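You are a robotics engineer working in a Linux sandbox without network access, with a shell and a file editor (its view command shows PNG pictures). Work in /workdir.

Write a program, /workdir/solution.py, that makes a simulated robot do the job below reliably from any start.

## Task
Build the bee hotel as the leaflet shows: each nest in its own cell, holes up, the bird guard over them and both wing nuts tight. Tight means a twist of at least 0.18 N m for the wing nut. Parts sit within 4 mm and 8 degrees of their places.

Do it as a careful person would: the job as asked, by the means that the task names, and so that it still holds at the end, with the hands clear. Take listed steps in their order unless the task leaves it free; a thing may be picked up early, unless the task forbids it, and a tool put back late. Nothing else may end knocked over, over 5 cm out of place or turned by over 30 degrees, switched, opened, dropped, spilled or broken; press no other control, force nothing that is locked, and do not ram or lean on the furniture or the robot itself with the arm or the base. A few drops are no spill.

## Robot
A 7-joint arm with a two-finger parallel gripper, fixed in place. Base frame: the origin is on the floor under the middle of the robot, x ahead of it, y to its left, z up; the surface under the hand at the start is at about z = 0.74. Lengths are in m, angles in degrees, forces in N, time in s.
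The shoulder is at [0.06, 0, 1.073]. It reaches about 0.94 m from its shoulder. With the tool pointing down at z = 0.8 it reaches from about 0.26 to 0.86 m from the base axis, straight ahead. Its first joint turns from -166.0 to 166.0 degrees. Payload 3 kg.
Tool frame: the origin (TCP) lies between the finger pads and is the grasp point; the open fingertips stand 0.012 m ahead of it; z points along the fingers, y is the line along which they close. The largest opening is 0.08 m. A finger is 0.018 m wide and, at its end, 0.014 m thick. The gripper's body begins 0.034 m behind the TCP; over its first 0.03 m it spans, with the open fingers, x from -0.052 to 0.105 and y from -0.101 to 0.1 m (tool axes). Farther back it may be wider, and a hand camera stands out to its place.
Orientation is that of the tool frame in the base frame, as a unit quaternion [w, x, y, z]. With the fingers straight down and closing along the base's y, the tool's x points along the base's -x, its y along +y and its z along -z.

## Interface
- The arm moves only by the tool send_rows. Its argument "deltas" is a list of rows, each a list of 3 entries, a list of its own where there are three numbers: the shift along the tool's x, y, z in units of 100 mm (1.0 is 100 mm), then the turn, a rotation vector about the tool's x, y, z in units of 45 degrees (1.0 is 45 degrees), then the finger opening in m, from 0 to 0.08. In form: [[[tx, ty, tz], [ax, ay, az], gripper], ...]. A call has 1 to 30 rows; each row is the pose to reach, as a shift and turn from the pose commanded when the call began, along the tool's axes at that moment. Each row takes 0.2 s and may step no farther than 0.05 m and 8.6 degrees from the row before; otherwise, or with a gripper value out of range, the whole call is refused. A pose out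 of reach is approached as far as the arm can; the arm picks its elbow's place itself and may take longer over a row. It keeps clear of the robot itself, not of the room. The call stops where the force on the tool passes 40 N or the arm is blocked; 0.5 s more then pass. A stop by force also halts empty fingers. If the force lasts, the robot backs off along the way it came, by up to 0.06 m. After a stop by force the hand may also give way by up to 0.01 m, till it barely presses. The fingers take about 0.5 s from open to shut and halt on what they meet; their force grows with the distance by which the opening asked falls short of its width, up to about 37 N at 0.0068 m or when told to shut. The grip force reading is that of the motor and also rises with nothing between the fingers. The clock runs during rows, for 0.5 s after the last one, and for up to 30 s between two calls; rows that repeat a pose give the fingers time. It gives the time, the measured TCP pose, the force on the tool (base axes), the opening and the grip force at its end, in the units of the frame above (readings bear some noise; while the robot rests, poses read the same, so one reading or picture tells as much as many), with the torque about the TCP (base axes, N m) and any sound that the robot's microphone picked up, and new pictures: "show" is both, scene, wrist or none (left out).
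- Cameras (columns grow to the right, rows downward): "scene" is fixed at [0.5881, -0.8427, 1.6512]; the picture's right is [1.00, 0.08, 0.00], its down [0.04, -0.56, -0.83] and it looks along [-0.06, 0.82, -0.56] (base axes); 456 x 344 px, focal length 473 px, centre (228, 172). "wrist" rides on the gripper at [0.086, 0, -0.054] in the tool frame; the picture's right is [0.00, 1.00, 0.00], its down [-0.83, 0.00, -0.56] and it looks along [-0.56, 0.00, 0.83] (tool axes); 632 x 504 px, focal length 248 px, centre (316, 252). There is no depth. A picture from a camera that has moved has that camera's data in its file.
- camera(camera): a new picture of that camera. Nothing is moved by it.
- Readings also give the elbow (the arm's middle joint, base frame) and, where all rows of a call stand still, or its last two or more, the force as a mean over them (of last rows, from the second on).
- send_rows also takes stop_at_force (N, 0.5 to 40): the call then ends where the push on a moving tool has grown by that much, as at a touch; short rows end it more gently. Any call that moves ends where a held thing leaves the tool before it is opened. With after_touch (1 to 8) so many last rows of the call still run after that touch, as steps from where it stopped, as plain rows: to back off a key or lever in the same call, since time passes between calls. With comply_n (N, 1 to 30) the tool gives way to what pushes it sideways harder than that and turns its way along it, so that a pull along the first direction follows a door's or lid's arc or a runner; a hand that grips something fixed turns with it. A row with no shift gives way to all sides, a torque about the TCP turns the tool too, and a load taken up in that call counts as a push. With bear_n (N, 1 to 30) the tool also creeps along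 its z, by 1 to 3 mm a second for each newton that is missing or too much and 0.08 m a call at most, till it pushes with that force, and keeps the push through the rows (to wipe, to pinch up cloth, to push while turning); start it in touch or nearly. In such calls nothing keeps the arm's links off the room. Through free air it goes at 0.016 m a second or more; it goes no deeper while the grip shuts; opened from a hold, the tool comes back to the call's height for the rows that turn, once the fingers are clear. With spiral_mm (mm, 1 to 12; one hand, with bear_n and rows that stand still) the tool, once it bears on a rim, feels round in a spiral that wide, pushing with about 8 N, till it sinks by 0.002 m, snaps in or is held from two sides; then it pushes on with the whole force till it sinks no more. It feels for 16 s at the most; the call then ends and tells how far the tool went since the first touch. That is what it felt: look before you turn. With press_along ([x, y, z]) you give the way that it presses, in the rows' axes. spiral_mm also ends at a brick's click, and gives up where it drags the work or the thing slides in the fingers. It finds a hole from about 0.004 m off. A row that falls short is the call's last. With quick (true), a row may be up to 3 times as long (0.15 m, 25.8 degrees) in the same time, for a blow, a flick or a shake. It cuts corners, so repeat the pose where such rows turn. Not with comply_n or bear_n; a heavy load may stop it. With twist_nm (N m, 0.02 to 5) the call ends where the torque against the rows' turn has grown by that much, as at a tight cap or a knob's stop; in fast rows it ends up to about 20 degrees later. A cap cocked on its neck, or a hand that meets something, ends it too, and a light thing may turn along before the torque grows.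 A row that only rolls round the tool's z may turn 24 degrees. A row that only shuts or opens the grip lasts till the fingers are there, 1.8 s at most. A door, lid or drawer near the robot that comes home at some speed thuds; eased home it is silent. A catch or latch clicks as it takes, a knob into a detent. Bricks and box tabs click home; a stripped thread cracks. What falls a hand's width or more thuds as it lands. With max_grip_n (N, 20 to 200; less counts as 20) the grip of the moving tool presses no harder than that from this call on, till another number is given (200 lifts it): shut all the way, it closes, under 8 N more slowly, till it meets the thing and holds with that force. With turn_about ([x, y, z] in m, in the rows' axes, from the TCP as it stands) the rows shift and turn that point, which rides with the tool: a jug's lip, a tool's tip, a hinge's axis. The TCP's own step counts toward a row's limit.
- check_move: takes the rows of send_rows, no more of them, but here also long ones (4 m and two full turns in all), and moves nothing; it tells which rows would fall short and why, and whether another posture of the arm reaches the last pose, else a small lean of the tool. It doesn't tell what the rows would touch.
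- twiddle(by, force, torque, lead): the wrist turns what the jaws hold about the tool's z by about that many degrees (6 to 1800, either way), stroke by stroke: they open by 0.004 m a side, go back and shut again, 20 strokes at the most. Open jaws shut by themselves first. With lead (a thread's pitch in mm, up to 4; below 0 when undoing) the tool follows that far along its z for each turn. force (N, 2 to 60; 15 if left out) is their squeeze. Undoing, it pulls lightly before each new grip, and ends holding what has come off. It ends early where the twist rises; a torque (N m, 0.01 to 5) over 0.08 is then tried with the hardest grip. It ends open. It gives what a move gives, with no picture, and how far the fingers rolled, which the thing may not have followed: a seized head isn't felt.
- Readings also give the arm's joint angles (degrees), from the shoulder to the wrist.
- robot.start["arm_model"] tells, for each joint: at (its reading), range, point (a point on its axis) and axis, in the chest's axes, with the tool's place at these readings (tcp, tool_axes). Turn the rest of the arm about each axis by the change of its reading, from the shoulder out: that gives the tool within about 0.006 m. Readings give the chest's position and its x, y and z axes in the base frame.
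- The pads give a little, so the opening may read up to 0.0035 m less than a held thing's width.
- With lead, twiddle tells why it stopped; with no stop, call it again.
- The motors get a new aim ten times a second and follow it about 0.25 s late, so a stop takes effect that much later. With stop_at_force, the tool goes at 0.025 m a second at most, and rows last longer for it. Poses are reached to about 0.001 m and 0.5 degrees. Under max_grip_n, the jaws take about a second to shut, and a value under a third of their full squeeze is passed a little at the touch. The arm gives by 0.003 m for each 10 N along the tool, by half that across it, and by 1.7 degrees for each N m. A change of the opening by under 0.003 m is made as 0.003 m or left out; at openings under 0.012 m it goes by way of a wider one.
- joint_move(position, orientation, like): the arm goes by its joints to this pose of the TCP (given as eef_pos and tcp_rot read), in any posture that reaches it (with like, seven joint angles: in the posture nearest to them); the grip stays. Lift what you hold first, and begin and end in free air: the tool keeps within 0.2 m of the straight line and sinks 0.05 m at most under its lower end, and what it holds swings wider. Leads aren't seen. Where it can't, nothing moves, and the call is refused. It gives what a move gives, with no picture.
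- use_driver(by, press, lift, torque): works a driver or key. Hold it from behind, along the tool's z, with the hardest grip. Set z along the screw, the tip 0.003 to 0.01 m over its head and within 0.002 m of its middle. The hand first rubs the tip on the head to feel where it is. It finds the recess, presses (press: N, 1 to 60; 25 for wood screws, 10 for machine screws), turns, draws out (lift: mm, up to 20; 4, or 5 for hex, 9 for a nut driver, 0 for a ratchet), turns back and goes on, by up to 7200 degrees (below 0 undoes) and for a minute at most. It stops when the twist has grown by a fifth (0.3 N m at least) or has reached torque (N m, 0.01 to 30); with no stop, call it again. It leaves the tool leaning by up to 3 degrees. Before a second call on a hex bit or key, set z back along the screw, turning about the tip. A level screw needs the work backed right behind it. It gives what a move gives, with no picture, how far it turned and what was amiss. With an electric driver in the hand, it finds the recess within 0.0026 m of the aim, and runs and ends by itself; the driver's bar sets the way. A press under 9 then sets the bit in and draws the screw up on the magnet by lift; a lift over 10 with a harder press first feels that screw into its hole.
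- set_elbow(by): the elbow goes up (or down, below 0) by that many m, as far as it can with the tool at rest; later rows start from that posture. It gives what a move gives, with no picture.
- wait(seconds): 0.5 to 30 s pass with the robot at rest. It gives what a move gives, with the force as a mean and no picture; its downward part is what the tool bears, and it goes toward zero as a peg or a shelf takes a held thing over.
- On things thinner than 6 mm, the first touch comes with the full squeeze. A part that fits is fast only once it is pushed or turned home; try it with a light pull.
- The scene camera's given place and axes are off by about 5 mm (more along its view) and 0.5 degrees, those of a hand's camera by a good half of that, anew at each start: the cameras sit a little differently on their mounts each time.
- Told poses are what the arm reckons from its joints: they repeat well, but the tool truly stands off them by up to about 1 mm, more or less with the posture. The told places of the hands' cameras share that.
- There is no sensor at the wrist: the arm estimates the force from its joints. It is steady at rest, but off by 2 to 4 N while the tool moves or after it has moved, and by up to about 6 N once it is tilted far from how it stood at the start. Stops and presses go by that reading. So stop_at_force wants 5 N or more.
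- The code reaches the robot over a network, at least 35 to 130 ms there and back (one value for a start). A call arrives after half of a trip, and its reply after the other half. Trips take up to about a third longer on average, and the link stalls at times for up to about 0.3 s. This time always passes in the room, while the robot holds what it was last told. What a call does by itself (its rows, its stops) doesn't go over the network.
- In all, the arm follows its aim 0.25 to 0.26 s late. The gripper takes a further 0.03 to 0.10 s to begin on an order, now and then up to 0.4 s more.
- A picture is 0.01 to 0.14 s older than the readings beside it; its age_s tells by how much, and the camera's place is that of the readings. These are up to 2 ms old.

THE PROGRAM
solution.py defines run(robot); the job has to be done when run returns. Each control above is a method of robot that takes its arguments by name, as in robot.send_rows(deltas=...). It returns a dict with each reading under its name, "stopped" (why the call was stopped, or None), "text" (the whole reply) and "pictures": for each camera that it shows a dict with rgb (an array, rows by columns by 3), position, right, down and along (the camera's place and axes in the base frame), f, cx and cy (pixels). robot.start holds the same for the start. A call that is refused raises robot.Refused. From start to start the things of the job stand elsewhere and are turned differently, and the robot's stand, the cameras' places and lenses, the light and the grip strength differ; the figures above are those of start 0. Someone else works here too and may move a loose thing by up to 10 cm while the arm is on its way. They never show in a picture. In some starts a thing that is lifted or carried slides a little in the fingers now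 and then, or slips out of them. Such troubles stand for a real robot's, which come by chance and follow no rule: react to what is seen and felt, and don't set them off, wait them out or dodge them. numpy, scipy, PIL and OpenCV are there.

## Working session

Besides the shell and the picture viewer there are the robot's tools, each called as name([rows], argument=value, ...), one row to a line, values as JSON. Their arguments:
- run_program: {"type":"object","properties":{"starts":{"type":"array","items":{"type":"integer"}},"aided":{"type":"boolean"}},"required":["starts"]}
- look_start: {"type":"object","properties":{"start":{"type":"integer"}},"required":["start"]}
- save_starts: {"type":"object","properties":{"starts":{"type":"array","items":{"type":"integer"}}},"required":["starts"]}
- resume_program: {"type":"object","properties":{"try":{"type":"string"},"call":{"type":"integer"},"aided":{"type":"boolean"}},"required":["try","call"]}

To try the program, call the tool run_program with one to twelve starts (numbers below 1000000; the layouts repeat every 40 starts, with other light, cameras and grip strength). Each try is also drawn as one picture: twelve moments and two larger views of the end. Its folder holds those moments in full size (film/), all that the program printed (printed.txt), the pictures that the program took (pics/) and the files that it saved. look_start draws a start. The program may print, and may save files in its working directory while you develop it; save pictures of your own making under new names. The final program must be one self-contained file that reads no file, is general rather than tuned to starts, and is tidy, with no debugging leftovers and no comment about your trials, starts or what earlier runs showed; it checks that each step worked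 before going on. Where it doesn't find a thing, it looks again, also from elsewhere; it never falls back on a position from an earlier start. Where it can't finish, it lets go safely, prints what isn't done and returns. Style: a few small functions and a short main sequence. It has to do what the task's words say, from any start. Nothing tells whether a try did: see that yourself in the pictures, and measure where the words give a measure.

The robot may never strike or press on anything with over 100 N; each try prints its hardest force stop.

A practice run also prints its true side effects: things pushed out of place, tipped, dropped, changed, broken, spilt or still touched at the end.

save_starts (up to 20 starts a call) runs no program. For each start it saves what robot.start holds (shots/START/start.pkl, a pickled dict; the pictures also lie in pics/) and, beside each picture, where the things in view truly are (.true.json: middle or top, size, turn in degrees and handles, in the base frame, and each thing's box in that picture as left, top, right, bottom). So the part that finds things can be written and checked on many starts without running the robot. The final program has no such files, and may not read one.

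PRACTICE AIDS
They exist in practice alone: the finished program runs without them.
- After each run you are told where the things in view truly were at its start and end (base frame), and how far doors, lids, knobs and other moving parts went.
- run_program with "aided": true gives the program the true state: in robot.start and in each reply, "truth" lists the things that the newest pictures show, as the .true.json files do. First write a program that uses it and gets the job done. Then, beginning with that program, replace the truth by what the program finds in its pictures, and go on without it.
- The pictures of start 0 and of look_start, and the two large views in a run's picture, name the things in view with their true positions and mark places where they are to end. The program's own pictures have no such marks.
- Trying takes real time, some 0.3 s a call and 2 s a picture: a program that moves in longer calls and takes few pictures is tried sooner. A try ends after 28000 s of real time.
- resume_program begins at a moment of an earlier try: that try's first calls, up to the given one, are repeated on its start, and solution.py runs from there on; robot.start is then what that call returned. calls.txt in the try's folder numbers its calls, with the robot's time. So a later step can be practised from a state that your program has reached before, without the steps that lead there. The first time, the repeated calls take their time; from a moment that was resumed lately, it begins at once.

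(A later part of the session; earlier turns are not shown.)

```bash
cd /workdir && wc -l src/*.py && cat src/a_geometry.py src/b_arm.py src/c_shapes.py
```

```text
   96 src/a_geometry.py
  133 src/b_arm.py
  218 src/c_shapes.py
  146 src/d_vision.py
  129 src/e_parts.py
  155 src/f_search.py
  176 src/g_plan.py
  145 src/h_bench.py
  276 src/i_handle.py
   29 src/j_main.py
 1503 total
"""Builds the bee hotel of the leaflet with a wrist camera and edge models of its parts.

Lengths are in mm and angles in degrees; poses are 4 x 4 matrices.
"""
from contextlib import suppress
from dataclasses import dataclass
from functools import cached_property, lru_cache
from itertools import product

import cv2
import numpy as np
from scipy.spatial.distance import cdist
from scipy.spatial.transform import Rotation

TABLE = 740.0
UP = np.array([0.0, 0.0, 1.0])


# ---------------------------------------------------------------- geometry

def frame(axes=np.eye(3), origin=(0, 0, 0)):
    pose = np.eye(4)
    pose[:3, :3], pose[:3, 3] = axes, origin
    return pose


def shift(x=0.0, y=0.0, z=0.0):
    return frame(origin=(x, y, z))


def turn(x=0.0, y=0.0, z=0.0):
    return frame(cv2.Rodrigues(np.radians([x, y, z]))[0])


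def nudge(six):
    return shift(*six[:3]) @ turn(*six[3:])


def inverse(pose):
    return frame(pose[:3, :3].T, -pose[:3, :3].T @ pose[:3, 3])


def apply(pose, points):
    return np.asarray(points, float) @ pose[:3, :3].T + pose[:3, 3]


def six_of(pose):
    return np.r_[pose[:3, 3], Rotation.from_matrix(pose[:3, :3]).as_rotvec(degrees=True)]


def norm(vectors):
    return np.linalg.norm(vectors, axis=-1)


def unit(vectors):
    return vectors / (norm(vectors)[..., None] + 1e-12)


def cross(a, b):
    return np.array([a[1] * b[2] - a[2] * b[1], a[2] * b[0] - a[0] * b[2], a[0] * b[1] - a[1] * b[0]])


def bearing(vector):
    return np.degrees(np.arctan2(vector[1], vector[0]))


def heading(degrees):
    return np.array([np.cos(np.radians(degrees)), np.sin(np.radians(degrees)), 0.0])


def wrap(degrees, low=-180.0):
    return (degrees - low) % 360 + low


def angle_about(axis, start, end):
    return np.degrees(np.arctan2(cross(start, end) @ axis, start @ end))


def spot(pose):
    return pose[:3, 3]


def apart(a, b):
    """The level distance between two poses."""
    return norm(a[:2, 3] - b[:2, 3])


def standing(x, y, z, yaw):
    return shift(x, y, z) @ turn(z=yaw)


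def pointing(yaw, pitch=0.0):
    """The hand's axes: fingers down, the camera behind them, and raised by the pitch."""
    return turn(z=yaw) @ turn(y=180) @ turn(y=pitch)


# ---------------------------------------------------------------- the arm

SHOULDER = np.array([60.0, 0.0, 1073.0])
UPPER_ARM, FOREARM = 326.6, 392.8
CAMERA = frame([[0, -0.8266, -0.5629], [1, 0, 0], [0, -0.5629, 0.8266]], (86, 0, -54))
OPEN = 80.0


class Trouble(Exception):
    """A step did not go as planned."""


def posture(hand):
    """The joint angles for a pose of the hand, and the places of knuckle, wrist and elbow."""
    fingers = hand[:3, 2]
    knuckle = spot(hand) - 207 * fingers - SHOULDER
    fore = unit(knuckle * [1, 1, 0])
    for _ in range(6):
        across = unit(fore - (fore @ fingers) * fingers)
        wrist = knuckle - 88 * across
        out, rise = unit(wrist * [1, 1, 0]), np.arcsin(wrist[2] / norm(wrist))
        span = np.clip(norm(wrist), 150, UPPER_ARM + FOREARM - 0.5)
        upper = rise + np.arccos((UPPER_ARM**2 + span**2 - FOREARM**2) / (2 * UPPER_ARM * span))
        lower = rise - np.arccos((FOREARM**2 + span**2 - UPPER_ARM**2) / (2 * FOREARM * span)) - 0.211
        fore = out * np.cos(lower) + [0, 0, np.sin(lower)]
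    joints = [bearing(out), 75.4 - np.degrees(upper), 0.0, np.degrees(upper - lower) + 14.6,
              angle_about(fore, cross(UP, out), unit(cross(fore, fingers))),
              np.degrees(np.arccos(fore @ fingers)), wrap(angle_about(fingers, -across, hand[:3, 0]), -225)]
    elbow = UPPER_ARM * (out * np.cos(upper) + UP * np.sin(upper))
    return np.array(joints), np.array([knuckle, wrist, elbow]) + SHOULDER


def strain(hand):
    """How far a pose lies outside the arm's comfortable range; below 0 it lies inside."""
    joints, links = posture(hand)
    span = norm(links[1] - SHOULDER)
    return max(span - 711, 255 - span, joints[1] - 92, abs(joints[4]) - 120,
               7 - joints[5], joints[5] - 165, joints[6] - 100, -190 - joints[6], abs(polar(hand)[5] - 45) - 150)


def polar(hand):
    """Radius, azimuth and height of the hand about the shoulder, its two leans and its spin."""
    reach = spot(hand) - SHOULDER
    local = turn(z=-bearing(reach)) @ hand
    lean = unit(cross(local[:3, 2], UP)) * np.degrees(np.arccos(np.clip(-local[2, 2], -1, 1)))
    spin = wrap(bearing(-(turn(*-lean) @ local)[:3, 0]), -135)
    return np.array([norm(reach[:2]), bearing(reach), hand[2, 3], lean[0], lean[1], spin])


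def from_polar(radius, azimuth, height, lean_x, lean_y, spin):
    return standing(*SHOULDER[:2], height, azimuth) @ shift(radius) @ turn(lean_x, lean_y) @ pointing(spin)


def route(start, goal, stride=40.0):
    """Poses that swing round the shoulder to the goal and keep the wrist within its range."""
    a, b = polar(start), polar(goal)
    change = b - a
    way = norm([change[0], np.radians(change[1]) * max(a[0], b[0]), change[2]])
    swing = abs(change[1] + change[5]) + norm(change[3:5]) + abs(change[1]) * max(norm(a[3:5]), norm(b[3:5])) / 57
    count = int(max(way / stride, swing / 8, -change[2] / 14)) + 1
    return [from_polar(*(a + change * (k + 1) / count)) for k in range(count)]


def camera_pose(picture):
    axes = Rotation.from_matrix(np.c_[picture["right"], picture["down"], picture["along"]])
    return frame(axes.as_matrix(), 1000 * np.asarray(picture["position"]))


class Arm:
    """Sends rows and keeps track of the hand's pose, its opening and its camera's mount."""

    def __init__(self, robot):
        self.robot, self.mount, self.aim = robot, CAMERA, OPEN
        self.note(robot.start)
        told = camera_pose(robot.start["pictures"]["wrist"]) @ inverse(CAMERA)
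        self.bias = shift(*(spot(self.pose) - spot(told)))

    def note(self, reply, goal=None):
        axes = Rotation.from_quat(np.roll(reply["tcp_rot"], -1)).as_matrix()
        self.reply, self.gap = reply, 1000 * reply["opening"]
        arrived = goal is not None and not reply["stopped"] and "out of reach" not in reply["text"]
        self.pose = goal if arrived else frame(axes, 1000 * np.asarray(reply["eef_pos"]))
        return arrived

    def send(self, poses, **options):
        """Runs through the poses; tells whether the last one was reached."""
        for first in range(0, len(poses), 22):
            batch = poses[first:first + 22]
            steps = [six_of(inverse(self.pose) @ pose) for pose in batch]
            rows = [[list(step[:3] / 100), list(step[3:] / 45), self.aim / 1000] for step in steps]
            if not self.note(self.robot.send_rows(deltas=rows, **options), batch[-1]):
                if "left the tool" in self.reply["text"]:
                    raise Trouble("a part slipped out of the fingers")
                return False
        return True

    def go(self, *goals):
        """Moves through free air and comes to rest."""
        poses = [self.pose]
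        for goal in goals:
            if abs(goal - poses[-1]).max() > 1e-3:
                poses += route(poses[-1], goal) + [goal]
        if not self.send(poses[1:] + poses[-1:]):
            raise Trouble(f"the arm did not arrive ({self.reply['stopped'] or 'out of reach'})")

    def unwind(self, goal):
        """Goes to a pose by the joints, into the posture that the routes are planned for."""
        quaternion = np.roll(Rotation.from_matrix(goal[:3, :3]).as_quat(), 1)
        self.note(self.robot.joint_move(position=list(spot(goal) / 1000), orientation=list(quaternion), like=list(posture(goal)[0])))

    def feel(self, goal, force=8.0, stride=5.0):
        """Moves slowly; tells whether the goal was reached without a touch."""
        return self.send(route(self.pose, goal, stride), stop_at_force=force)

    def roll(self, degrees, sink=0.0, stride=12.0, **options):
        """Turns about the fingers' axis; tells whether the whole turn was made."""
        shares = np.linspace(0, 1, 2 + int(abs(degrees) / stride))
        return self.send([self.pose @ nudge(share * np.array([0, 0, sink, 0, 0, degrees])) for share in (*shares[1:], 1)], **options)

    def twist_at_rest(self):
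        self.note(self.robot.wait(seconds=0.6), self.pose)
        return self.reply["wrist_torque"][2]

    def grip(self, opening):
        self.aim = min(opening, OPEN)
        self.send([self.pose] * 2)

    def look(self):
        picture = self.robot.camera(camera="wrist")["pictures"]["wrist"]
        self.pose = self.bias @ camera_pose(picture) @ inverse(CAMERA)
        return View(picture, self)


# ---------------------------------------------------------------- shapes

def circle(x, y, radius, count=16):
    return np.array([[x, y] + radius * heading(a)[:2] for a in np.arange(count) * 360 / count])


def rectangle(x0, x1, y0, y1):
    return np.array([(x0, y0), (x1, y0), (x1, y1), (x0, y1)], float)


def beads(a, b, step, least=2):
    count = max(least, int(norm(np.subtract(b, a)) / step))
    return np.add(a, np.outer((np.arange(count) + 0.5) / count, np.subtract(b, a)))


class Shape:
    """A thing in its own frame: convex bodies, the edges that show, and points on its skin."""

    def __init__(self, step=5.0, least=2):
        self.step, self.least, self.firsts, self.corners, self.rods, self.bores = step, least, [], [], [], []
        self.planes, self.edges, self.skin = np.zeros((0, 4)), np.zeros((0, 6)), np.zeros((0, 3))
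        self.opaque = slice(None)

    def stroke(self, a, b):
        points = beads(a, b, self.step, self.least)
        return np.c_[points, np.tile(unit(np.subtract(b, a)), (len(points), 1))]

    def line(self, *corners):
        self.edges = np.vstack([self.edges, *(self.stroke(a, b) for a, b in zip(corners, corners[1:]))])

    def loop(self, outline, z):
        self.line(*[(x, y, z) for x, y in [*outline, outline[0]]])

    def ring(self, x, y, z, radius):
        out = circle(0, 0, 1, max(8, int(6.3 * radius / self.step)))
        rim = np.c_[[x, y] + radius * out, np.full(len(out), z), -out[:, 1], out[:, 0], np.zeros(len(out))]
        self.edges = np.vstack([self.edges, rim])

    def bore(self, x, y, z, radius):
        self.bores.append((x, y, z, radius))
        self.ring(x, y, z, radius)

    def prism(self, outline, low, high, lined=False):
        outline = np.array(outline, float)
        sides = np.roll(outline, -1, 0) - outline
        normals = unit(sides[:, ::-1] * [1, -1])
        normals *= np.sign(normals[0] @ (outline[0] - outline.mean(0)))
        walls = np.c_[normals, np.zeros(len(sides)), -(normals * outline).sum(1)]
        self.firsts.append(len(self.planes))
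        self.corners.append(np.array([(x, y, z) for x, y in outline for z in (low, high)]))
        self.planes = np.vstack([self.planes, walls, (0, 0, 1, -high), (0, 0, -1, low)])
        rim = np.vstack([outline, *(beads(a, a + side, 5, 0) for a, side in zip(outline, sides))])
        layers = [np.c_[rim, np.full(len(rim), z)] for z in np.linspace(high, low, 2 + int((high - low) / 12))]
        grid = np.mgrid[rim[:, 0].min():rim[:, 0].max():8, rim[:, 1].min():rim[:, 1].max():8].reshape(2, -1).T
        lid = grid[(grid @ normals.T + walls[:, 3]).max(1) < -2]
        self.skin = np.vstack([self.skin, *layers, np.c_[lid, np.full(len(lid), high)]])
        if lined:
            self.loop(outline, low)
            self.loop(outline, high)
            for x, y in outline if high - low > 10 else []:
                self.line((x, y, low), (x, y, high))
        return self

    def box(self, x0, x1, y0, y1, low, high, lined=False):
        return self.prism(rectangle(x0, x1, y0, y1), low, high, lined)

    def rod(self, x, y, radius, low, high):
        self.rods.append((x, y, radius, low, high))
        return self.prism(circle(x, y, radius), low, high)

    def turned(self, pose):
        self.planes, self.skin = self.planes @ inverse(pose), apply(pose, self.skin)
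        self.edges = np.hstack([apply(pose, self.edges[:, :3]), apply(pose, self.edges[:, 3:])])
        self.corners = [apply(pose, corners) for corners in self.corners]
        return self

    @cached_property
    def middle(self):
        return (self.skin.min(0) + self.skin.max(0)) / 2

    def gaps(self, points):
        """How far each point lies outside the shape; below 0 it lies inside."""
        heights = self.planes[:, :3] @ points.T + self.planes[:, 3:]
        return np.min([body.max(0) for body in np.split(heights, self.firsts[1:])], 0)

    def hides(self, points, eye, margin):
        """Which points are out of the eye's sight behind the shape, swollen by the margin."""
        heights = self.planes[:, :3] @ points.T + self.planes[:, 3:] - margin
        slopes = self.planes[:, :3] @ (eye - points).T + 1e-9
        enter = np.maximum.reduceat(np.where(slopes < 0, -heights / slopes, 0), self.firsts)
        leave = np.minimum.reduceat(np.where(slopes > 0, -heights / slopes, 1), self.firsts)
        return (np.maximum(enter, 0) < np.minimum(leave, 1))[self.opaque].any(0)

    def contour(self, eye):
        """Points and directions of the edges that face the eye."""
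        edges = [self.edges]
        for x, y, radius, low, high in self.rods:
            sight = eye[:2] - (x, y)
            for side in (-1, 1) if norm(sight) > radius else ():
                graze = bearing(sight) + side * np.degrees(np.arccos(radius / norm(sight)))
                foot = (x, y, 0) + radius * heading(graze)
                edges.append(self.stroke(foot + low * UP, foot + high * UP))
        edges = np.vstack(edges)
        return edges[~self.hides(edges[:, :3], eye, -0.15)]


def fingers_shape(opening):
    fingers = Shape().box(-21, 21, -102, 102, -60, -34)
    for side in (-1, 1):
        fingers.box(-9, 9, side * opening / 2, side * (opening / 2 + 14), -10, 12)
        fingers.box(-10.5, 10.5, side * (opening / 2 + 6), side * (opening / 2 + 27), -34, -10)
    return fingers


@lru_cache(None)
def hand_shape(opening):
    hand = fingers_shape(opening).box(-32, 32, -102, 102, -110, -60).box(-50, 50, -50, 50, -270, -105)
    return hand.box(-53, 0, -17, 17, -82, -43).box(0, 75, -7, 7, -100, -62).box(70, 108, -13, 13, -85, -46)


def case_shape():
    case = Shape().box(-96, 96, -67, 59, 0, 12)
    case.line((-96, 57, 82), (-96, -67, 82), (96, -67, 82), (96, 57, 82))
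    case.line((-96, 45, 0), (-96, -67, 0), (96, -67, 0), (96, 45, 0))
    case.line((-84, 67, 82), (84, 67, 82))
    for s in (-1, 1):
        case.box(s * 89, s * 96, -67, 59, 0, 82).box(-89, 89, s * 60, s * 67, 0, 82).rod(0, s * 61, 2.8, 82, 147)
        case.ring(0, s * 61, 149, 2.1)
        case.line((s * 96, -67, 0), (s * 96, -67, 82))
        case.prism([(0, 137.8), (s * 110, 60.9), (s * 110, 49.3), (0, 125.8)], 0, 94)
        case.line((0, 137.8, 94), (s * 110, 60.9, 94), (s * 110, 49.3, 94), (0, 125.8, 94))
        case.line((0, 137.8, 0), (s * 110, 60.9, 0), (s * 110, 60.9, 94))
        case.box(-25.7, 25.7, s * 55, s * 60, 12, 82).line((-24, s * 55, 82), (24, s * 55, 82))
        for t in (-1, 1):
            case.box(s * 84, s * 89, t * 3.3, t * 60, 12, 82).box(s * 32.3, s * 84, t * 55, t * 60, 12, 82)
            case.line((s * 84, t * 5, 82), (s * 84, t * 55, 82), (s * 34, t * 55, 82))
    return case


def divider_shape(length, slots, low, high):
    divider = Shape(5, 6).box(-length / 2, length / 2, -3, 3, *((0, low) if low else (high, 70)))
    ends = [-length / 2, *(slot + side * 3.4 for slot in slots for side in (-1, 1)), length / 2]
    for x0, x1 in zip(ends[::2], ends[1::2]):
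        divider.box(x0, x1, -3, 3, low, high)
        divider.loop(rectangle(x0 + 2 * (x0 > ends[0]), x1 - 2 * (x1 < ends[-1]), -3, 3), 70 if low else 0)
    divider.loop(rectangle(ends[0], ends[-1], -3, 3), 0 if low else 70)
    for x, y in product(ends, (-3, 3)):
        divider.line(*[(x, y, z) for z in ((0, 70) if abs(x) == length / 2 else (low, high))])
    return divider


def block_shape(rows, pitch, radius):
    block = Shape(3).box(-25, 25, -25, 25, 0, 90, lined=True)
    for x, y in product((np.arange(rows) - (rows - 1) / 2) * pitch, repeat=2):
        block.bore(x, y, 90, radius)
    return block


def round_shape(radius, height, rings, bores=(), step=3):
    shape = Shape(step).rod(0, 0, radius, 0, height)
    for z, r in rings:
        shape.ring(0, 0, z, r)
    for x, y, r in bores:
        shape.bore(x, y, height, r)
    return shape


def log_shape():
    log = round_shape(25, 90, [(0, 25), (90, 23.3)], [(0, 0, 2.6)])
    log.bores += [(x, y, 90, 2.6) for x, y in circle(0, 0, 13.5, 6)]
    return log


def spacer_shape():
    spacer = Shape(1.5).rod(0, 0, 6.5, 1.3, 36.7)
    for z, sunk in ((0, 1.3), (38, 36.7)):
        spacer.ring(0, 0, z, 6.5)
        spacer.ring(0, 0, z, 4.45)
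        spacer.bore(0, 0, sunk, 3.25)
    return spacer


def guard_shape():
    guard = Shape(4).box(-9, 9, -61, 61, 0, 15.7)
    for s in (-1, 1):
        guard.box(s * 88, s * 96, -67, 67, 0, 4.5).box(-96, 96, s * 59, s * 67, 0, 4.5).rod(0, s * 61, 11, 4.5, 15.7)
        guard.ring(0, s * 61, 15.7, 11)
        guard.bore(0, s * 61, 15.7, 3.3)
        guard.line((s * 9, -54, 15.7), (s * 9, 54, 15.7))
        for x, y in ((96, 67), (88, 59)):
            guard.line((s * 12, -y, 4.5), (s * x, -y, 4.5), (s * x, y, 4.5), (s * 12, y, 4.5))
    guard.opaque = slice(len(guard.firsts))
    return guard.box(-88, 88, -59, 59, 2, 3.5)


def nut_shape():
    nut = round_shape(8.5, 12.3, [(0, 8.5), (12.3, 8.5)], [(0, 0, 3)], step=2)
    for s in (-1, 1):
        nut.box(s * 6, s * 16, -2, 2, 11, 15).box(s * 12, s * 18.5, -2, 2, 12, 22)
        nut.loop(rectangle(s * 12, s * 18.5, -2, 2), 22)
    return nut


def board_shape():
    board = Shape(6).box(-100, 160, -146, 23, 0, 15, lined=True)
    for x, y, half in ((0, 0, 83), (-28, -62, 54), (-28, -120, 54)):
        for side in (-1, 1):
            board.box(x - half, x + half, y + side * 3.3, y + side * 10, 15, 27.5)
            board.line((x - half, y + side * 10, 27.5), (x + half, y + side * 10, 27.5))
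    return board.box(68, 72, -64, -60, 15, 27).box(68, 72, -122, -118, 15, 27)


def leaflet_shape():
    leaflet = Shape(12).box(-214, 214, 0, 306, -4, 0)
    leaflet.loop(rectangle(-214, 214, 0, 306), 0)
    return leaflet.turned(turn(x=60)).box(-214, 214, 7, 50, 0, 10).box(-190, 190, 80, 190, 20, 120)
```

```bash
cd /workdir && cat src/d_vision.py src/e_parts.py
```

```text
# ---------------------------------------------------------------- seeing

def sample(image, pixels):
    """The image's values at a grid of (column, row) places."""
    return cv2.remap(image, np.asarray(pixels, np.float32), None, cv2.INTER_LINEAR)


class View:
    """A wrist picture with its edge slopes and its colours relative to the table's."""

    def __init__(self, picture, arm):
        self.arm, self.hand, self.fingers = arm, arm.pose, fingers_shape(arm.gap)
        self.focal, self.centre = picture["f"], np.array([picture["cx"], picture["cy"]]) - 0.5
        self.image = cv2.GaussianBlur(np.asarray(picture["rgb"], np.float32), None, 0.6)
        self.slopes = [cv2.Scharr(self.image, -1, *order) / 32 for order in ((1, 0), (0, 1))]

    @property
    def camera(self):
        return self.hand @ self.arm.mount

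    def pixels(self, seen):
        return seen[..., :2] / np.maximum(seen[..., 2:], 1) * self.focal + self.centre

    @cached_property
    def tint(self):
        """Log brightness, redness and blueness of each pixel, all 0 on the bare table."""
        red, green, blue = np.moveaxis(self.image, 2, 0)
        teal = (green > 1.13 * red) & (blue > 0.95 * red) & (green > 0.92 * blue) & (green > 50)
        table = np.median(self.image[teal], 0) if teal.mean() > 0.01 else np.array([100, 135, 125])
        return np.float32(np.log((self.image + 8) / (table + 8)) @ [[1 / 3, 1, 0], [1 / 3, -1, -1], [1 / 3, 0, 1]])

    @cached_property
    def steepness(self):
        """A weight for each pixel ahead of the fingers that is 1 where it looks straight down."""
        rows, columns = np.indices(self.image.shape[:2])
        rays = unit(np.dstack([columns - self.centre[0], rows - self.centre[1], np.full(rows.shape, self.focal)]))
        return np.float32(np.maximum(-rays @ self.camera[2, :3], 0) ** 8 * (rows < 318))

    def sight_of(self, point):
        return sample(self.steepness, [[self.pixels(apply(inverse(self.camera), point))]])[0, 0]

    @cached_property
    def ridges(self):
        """For eight directions, how much each pixel looks like an edge across that direction."""
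        across, down = self.slopes
        xx, xy, yy = (np.einsum("ijk,ijk->ij", a, b) for a, b in ((across, across), (across, down), (down, down)))
        strength, angle = np.sqrt(xx + yy), np.arctan2(2 * xy, xx - yy)
        strength /= strength + 12
        ridges = [strength * np.maximum(np.cos(angle - k * np.pi / 4), 0) ** 2 for k in range(8)]
        return np.stack([cv2.GaussianBlur(cv2.dilate(ridge, np.ones((2, 2))), None, 0.8) for ridge in ridges])

    def shows(self, points, others):
        """Which points lie in the picture and are hidden neither by the fingers nor by other things."""
        pixels, eye = self.pixels(apply(inverse(self.camera), points)), spot(self.camera)
        keep = (pixels > 4).all(1) & (pixels < (627, 460)).all(1)
        for blocker, place, margin in [(self.fingers, self.hand, 1.0), *((t.shape, t.pose, -0.5) for t in others)]:
            keep[keep] = ~blocker.hides(apply(inverse(place), points[keep]), apply(inverse(place), eye), margin)
        return keep

    def trace(self, shape, pose, pivot, others):
        """A shape's visible edge points: their pixels, their normals, and how fast the pixels move
        with a nudge of the shape about the pivot and with a nudge of the camera."""
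        eye, to_camera = spot(self.camera), inverse(self.camera)
        edges = shape.contour(apply(inverse(pose), eye))
        points, tangents = apply(pose, edges[:, :3]), edges[:, 3:] @ (to_camera @ pose)[:3, :3].T
        keep = self.shows(points, others)
        seen, arms = apply(to_camera, points[keep]), apply(inverse(pivot), points[keep])
        lens = np.zeros((len(seen), 2, 3))
        lens[:, [0, 1], [0, 1]], lens[:, :, 2] = 1, -seen[:, :2] / seen[:, 2:]
        lens *= self.focal / seen[:, 2, None, None]
        normals = unit(np.einsum("nij,nj->ni", lens, tangents[keep]))[:, ::-1] * [1, -1]
        shifts = lens @ (to_camera @ pivot)[:3, :3]
        turns, swings = np.radians(np.cross(arms[:, None], shifts)), np.radians(np.cross(seen[:, None], lens))
        return self.pixels(seen), normals, np.dstack([shifts, turns, -lens, -swings])

    def offsets(self, pixels, normals, reach):
        """How far along each normal the nearest strong edge lies, and how strong it is."""
        steps = np.arange(-reach - 0.5, reach + 0.6, 0.5)
        across, down = (sample(slope, pixels[:, None] + steps[:, None] * normals[:, None]) for slope in self.slopes)
        slopes = norm(across * normals[:, 0, None, None] + down * normals[:, 1, None, None])
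        before, here, after = slopes[:, :-2], slopes[:, 1:-1], slopes[:, 2:]
        peaks = here * (here >= before) * (here > after)
        best = np.arange(len(pixels)), (peaks * np.exp(-(steps[1:-1] / reach) ** 2)).argmax(1)
        bend = np.minimum(before[best] - 2 * here[best] + after[best], -1e-6)
        return steps[1:-1][best[1]] + np.clip(0.25 * (before[best] - after[best]) / bend, -0.5, 0.5), peaks[best]


def coarse_step(traces, slack):
    """The nudge within the slack that lays the most edge points on edges of their direction."""
    dice, best = np.random.default_rng(0), np.zeros(6)
    for spread in (1.0, 0.4, 0.15):
        tries = np.vstack([best, best + dice.uniform(-spread, spread, (int(300 + 1500 * spread), 6)) * slack])
        scores = []
        for view, pixels, normals, rates in traces:
            some = dice.permutation(len(pixels))[:400 // len(traces)]
            places = np.rint(pixels[some, :, None] + rates[some, :, :6] @ tries.T).astype(int)
            way = np.rint(np.arctan2(normals[some, 1], normals[some, 0]) * 8 / np.pi).astype(int) % 8
            scores.append(view.ridges[way[:, None], places[:, 1].clip(0, 503), places[:, 0].clip(0, 631)])
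        best = tries[np.argmax(np.vstack(scores).mean(0) - 0.01 * ((tries / slack) ** 2).sum(1))]
    return best


def fine_step(traces, reach, slack, moved):
    """The robust least-squares nudge onto the nearest edges, and the share of points that it lays on one."""
    rows = np.vstack([np.einsum("ni,nij->nj", normals, rates) for _, _, normals, rates in traces]) * slack
    misses, strengths = np.hstack([view.offsets(pixels, normals, reach) for view, pixels, normals, _ in traces])
    step = np.zeros(12)
    for _ in range(6):
        weights = np.clip(strengths / 12 - 0.15, 0, 1) / (1 + ((misses - rows @ step) / (0.3 * reach)) ** 2)
        step = np.linalg.solve(rows.T * weights @ rows + np.eye(12), rows.T @ (weights * misses) - moved / slack)
    return step * slack, ((abs(misses - rows @ step) < 0.8) & (strengths > 4)).mean()


def fit(shape, pose, views, slack, others=(), pivot=None):
    """Lays a shape's edges on those in the views. The slack bounds its nudge about the pivot, and that
    of the camera's mount if it has twelve numbers. Gives the pose and the share of edges that were met."""
    pivot = standing(*apply(pose, shape.middle), bearing(pose[:3, 0])) if pivot is None else pivot
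    reaches = (2.5, 1.5, 1.5) if len(slack) == 6 else (5, 4, 3, 2, 1.5, 1.5)
    slack, moved, share = np.r_[slack, np.zeros(12 - len(slack))] + 1e-6, np.zeros(12), 0.0
    start = inverse(pivot) @ pose
    for reach in (None, *reaches):
        traces = [(view, *view.trace(shape, pose, pivot, others)) for view in views]
        traces = [trace for trace in traces if len(trace[1]) > 11]
        if not traces:
            return pose, 0.0
        if reach:
            step, share = fine_step(traces, reach, slack, moved)
        else:
            step = np.r_[coarse_step(traces, slack[:6]), np.zeros(6)]
        moved += step
        pose = pivot @ nudge(moved[:6]) @ start
        views[0].arm.mount = views[0].arm.mount @ nudge(step[6:])
    return pose, share


def tightest_fit(shape, pose, views, slacks, others, pivot=None):
    """The fit with the first slack, unless a wider one meets clearly more edges."""
    best, merit = pose, 0.0
    for rank, slack in enumerate(slacks):
        if merit < 0.9 - 0.1 * rank:
            fitted, share = fit(shape, pose, views, slack, others, pivot)
            if share - 0.1 * rank > merit:
                best, merit = fitted, share - 0.1 * rank
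    return best, merit


# ---------------------------------------------------------------- the parts

@dataclass
class Rest:
    """A way to lie: the pose on a support, the height and tints of the face seen from above, the turn
    after which that face looks the same, the heights of likely supports, turns that the face can't tell,
    and how much its brightness varies."""
    attitude: np.ndarray
    face: float
    tint: tuple
    period: float
    levels: tuple = (0,)
    unseen_turns: tuple = (0,)
    shading: float = 0.28


@dataclass(eq=False)
class Kind:
    """A sort of thing: its ways to lie, its grasps with their widths, its poses that count as one,
    how far it may be off an upright sighting as a rule and after a fall, attitudes that it passes
    through to be stood up, how far above its place it may be let go, and the share of its edges
    that has to show where it is expected."""
    name: str
    shape: Shape
    rests: list
    grasps: tuple = ()
    twins: tuple = ()
    slack: tuple = (6, 6, 0, 0, 0, 4)
    upsets: tuple = ()
    perches: tuple = ()
    drop: int = 33
    least_share: float = 0.42


@dataclass(eq=False)
class Thing:
    """A thing that was seen, its pose in the case once it is built in, and the hand's poses in tries to pick it."""
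    kind: Kind
    pose: np.ndarray
    seat: np.ndarray = None
    lost: bool = False
    tries: tuple = ()

    @property
    def shape(self):
        return self.kind.shape

    @property
    def skin(self):
        return apply(self.pose, self.shape.skin)

    @property
    def middle(self):
        return apply(self.pose, self.shape.middle)

    @property
    def fallen(self):
        return bool(self.pose[2, 2] < 0.97)


def upright(*details, **more):
    return Rest(np.eye(4), *details, **more)


def lying(radius, face, tint, *details, **more):
    return Rest(shift(z=radius) @ turn(x=90), face, tint, 180, *details, **more)


def flipped(height):
    return shift(z=height) @ turn(x=180)


def spins(step):
    return [turn(z=yaw) for yaw in range(0, 360, step)]


def grasps(width, places, pitches=(0,), yaw=0):
    return [(shift(*place) @ pointing(yaw, pitch), width) for place, pitch in product(places, pitches)]


def nest(name, shape, rests, step):
    by_top = grasps(50, [(0, 0, 85)], (0, -15, 15, -30, 30, -38, 38, -45, 45))
    by_side = grasps(50, [(-5, 0, z) for z in (45, 20, 70)], (90, 75, 105))
    ways = [(end @ grasp, width) for end in (np.eye(4), flipped(90)) for grasp, width in by_top + by_side]
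    return Kind(name, shape, rests, ways, spins(step))


def block(name, rows, pitch, radius, tint):
    side = np.add(tint, (-0.15, 0.05, -0.05))
    return nest(name, block_shape(rows, pitch, radius), [upright(90, tint, 90), lying(25, 50, side, (0,), (0, 180))], 90)


def divider(name, shape, tint, offset):
    end = shape.skin[:, 0].max()
    rests = [upright(70, tint, 180, (0, 15)), lying(3, 6, tint, (0, 20), (0, 180))]
    by_top = grasps(6, [(-offset, 0, 63), (offset, 0, 63)], (0, -15, 15))
    by_corner = grasps(6, [(end - 10, 0, 60)], (37, 45, 53)) + grasps(6, [(10 - end, 0, 60)], (-37, -45, -53))
    by_edges = [(shift(x, 8, 35) @ turn(x=-90) @ pointing(yaw, pitch), 70)
                for x, yaw, pitch in product(np.linspace(12 - end, end - 12, 4), (0, 180), (0, 37, 45, 52))]
    return Kind(name, shape, rests, by_top + by_corner + by_edges, spins(180),
                upsets=[(16, 6, 3, 12, 3, 4)], perches=[shift(z=end) @ turn(y=90)], drop=7)


STEEL = (0.43, 0.29, 0.02)
BRASS = ((0.02, 0.43, -0.66), (0.33, 0.3, -0.38), (0.46, 0.25, -0.08))
CASE = Kind("case", case_shape(), [upright(94, (-0.23, 0.97, -0.17), 360)], slack=(8, 8, 6, 0, 0, 4))
LEAFLET = Kind("leaflet", leaflet_shape(), [upright(10, (0.5, 0.3, 0.0), 180, (0,), (0, 180))], slack=(25, 25, 0, 0, 0, 4))
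BOARD = Kind("divider board", board_shape(), [upright(15, (-0.5, 0.58, -0.25), 180, (0,), (0, 180))])
LONG = divider("long divider", divider_shape(176, (-29, 29), 35, 70), (0.46, 0.34, -0.16), 43)
SHORT = divider("short divider", divider_shape(118.5, (0,), 0, 35), (0.38, 0.43, -0.27), 16)
SPACER = Kind("spacer", spacer_shape(), [upright(38, STEEL, 1, (0, 4, 15)), lying(6.5, 8, STEEL, (0, 4, 15))],
              grasps(13, [(0, 0, 34)], (0, -15, 15, -30, 30)) + grasps(13, [(0, 0, 29)], (-90, -75, -60, -45, 45, 60, 75, 90))
              + [(shift(z=19) @ turn(x=90) @ pointing(0), 38)],
              spins(15) + [flipped(38) @ spin for spin in spins(15)], (6, 6, 2, 0, 0, 4), least_share=0.28)
GREY = block("grey nest block", 2, 32, 3.8, (0.29, 0.31, -0.03))
PALE = block("pale nest block", 3, 16.5, 3.5, (0.34, 0.44, -0.29))
BROWN = block("brown nest block", 4, 12, 2.3, (-0.13, 0.56, -0.27))
RED = block("red nest block", 5, 9, 2.3, (-0.14, 0.94, -0.31))
LOG = nest("nest log", log_shape(), [upright(90, (0.46, 0.36, -0.16), 60), lying(25, 32, (-0.88, 0.55, -0.23), (0,), (0, 180), 0.4)], 15)
LOG.grasps += grasps(50, [(0, 0, 95)], (0, -15, 15))
REED = nest("reed bundle", round_shape(25, 75, [(0, 25), (75, 25), (85, 24.2)]).rod(0, 0, 24.2, 75, 85).prism(circle(0, 0, 14), 85, 90),
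            [upright(86, (-0.05, 0.44, -0.42), 1, shading=0.7), lying(25, 32, (-0.18, 0.0, -0.55), (0,), (0, 180))], 15)
NESTS = (GREY, PALE, BROWN, RED, LOG, REED)
GUARD = Kind("bird guard", guard_shape(), [upright(5.7, (-0.19, 0.59, -0.27), 180)],
             grasps(18, [(0, y, 18) for y in (0, -25, 25)], (0, -15, 15, -30, 30), 90), spins(180))
NUT = Kind("wing nut", nut_shape(), [upright(12.3, BRASS, 1, (0, 15, 21), range(0, 180, 30))],
           grasps(17, [(0, 0, 15.5)]), spins(180), (6, 6, 0, 0, 0, 15), least_share=0.55)
```

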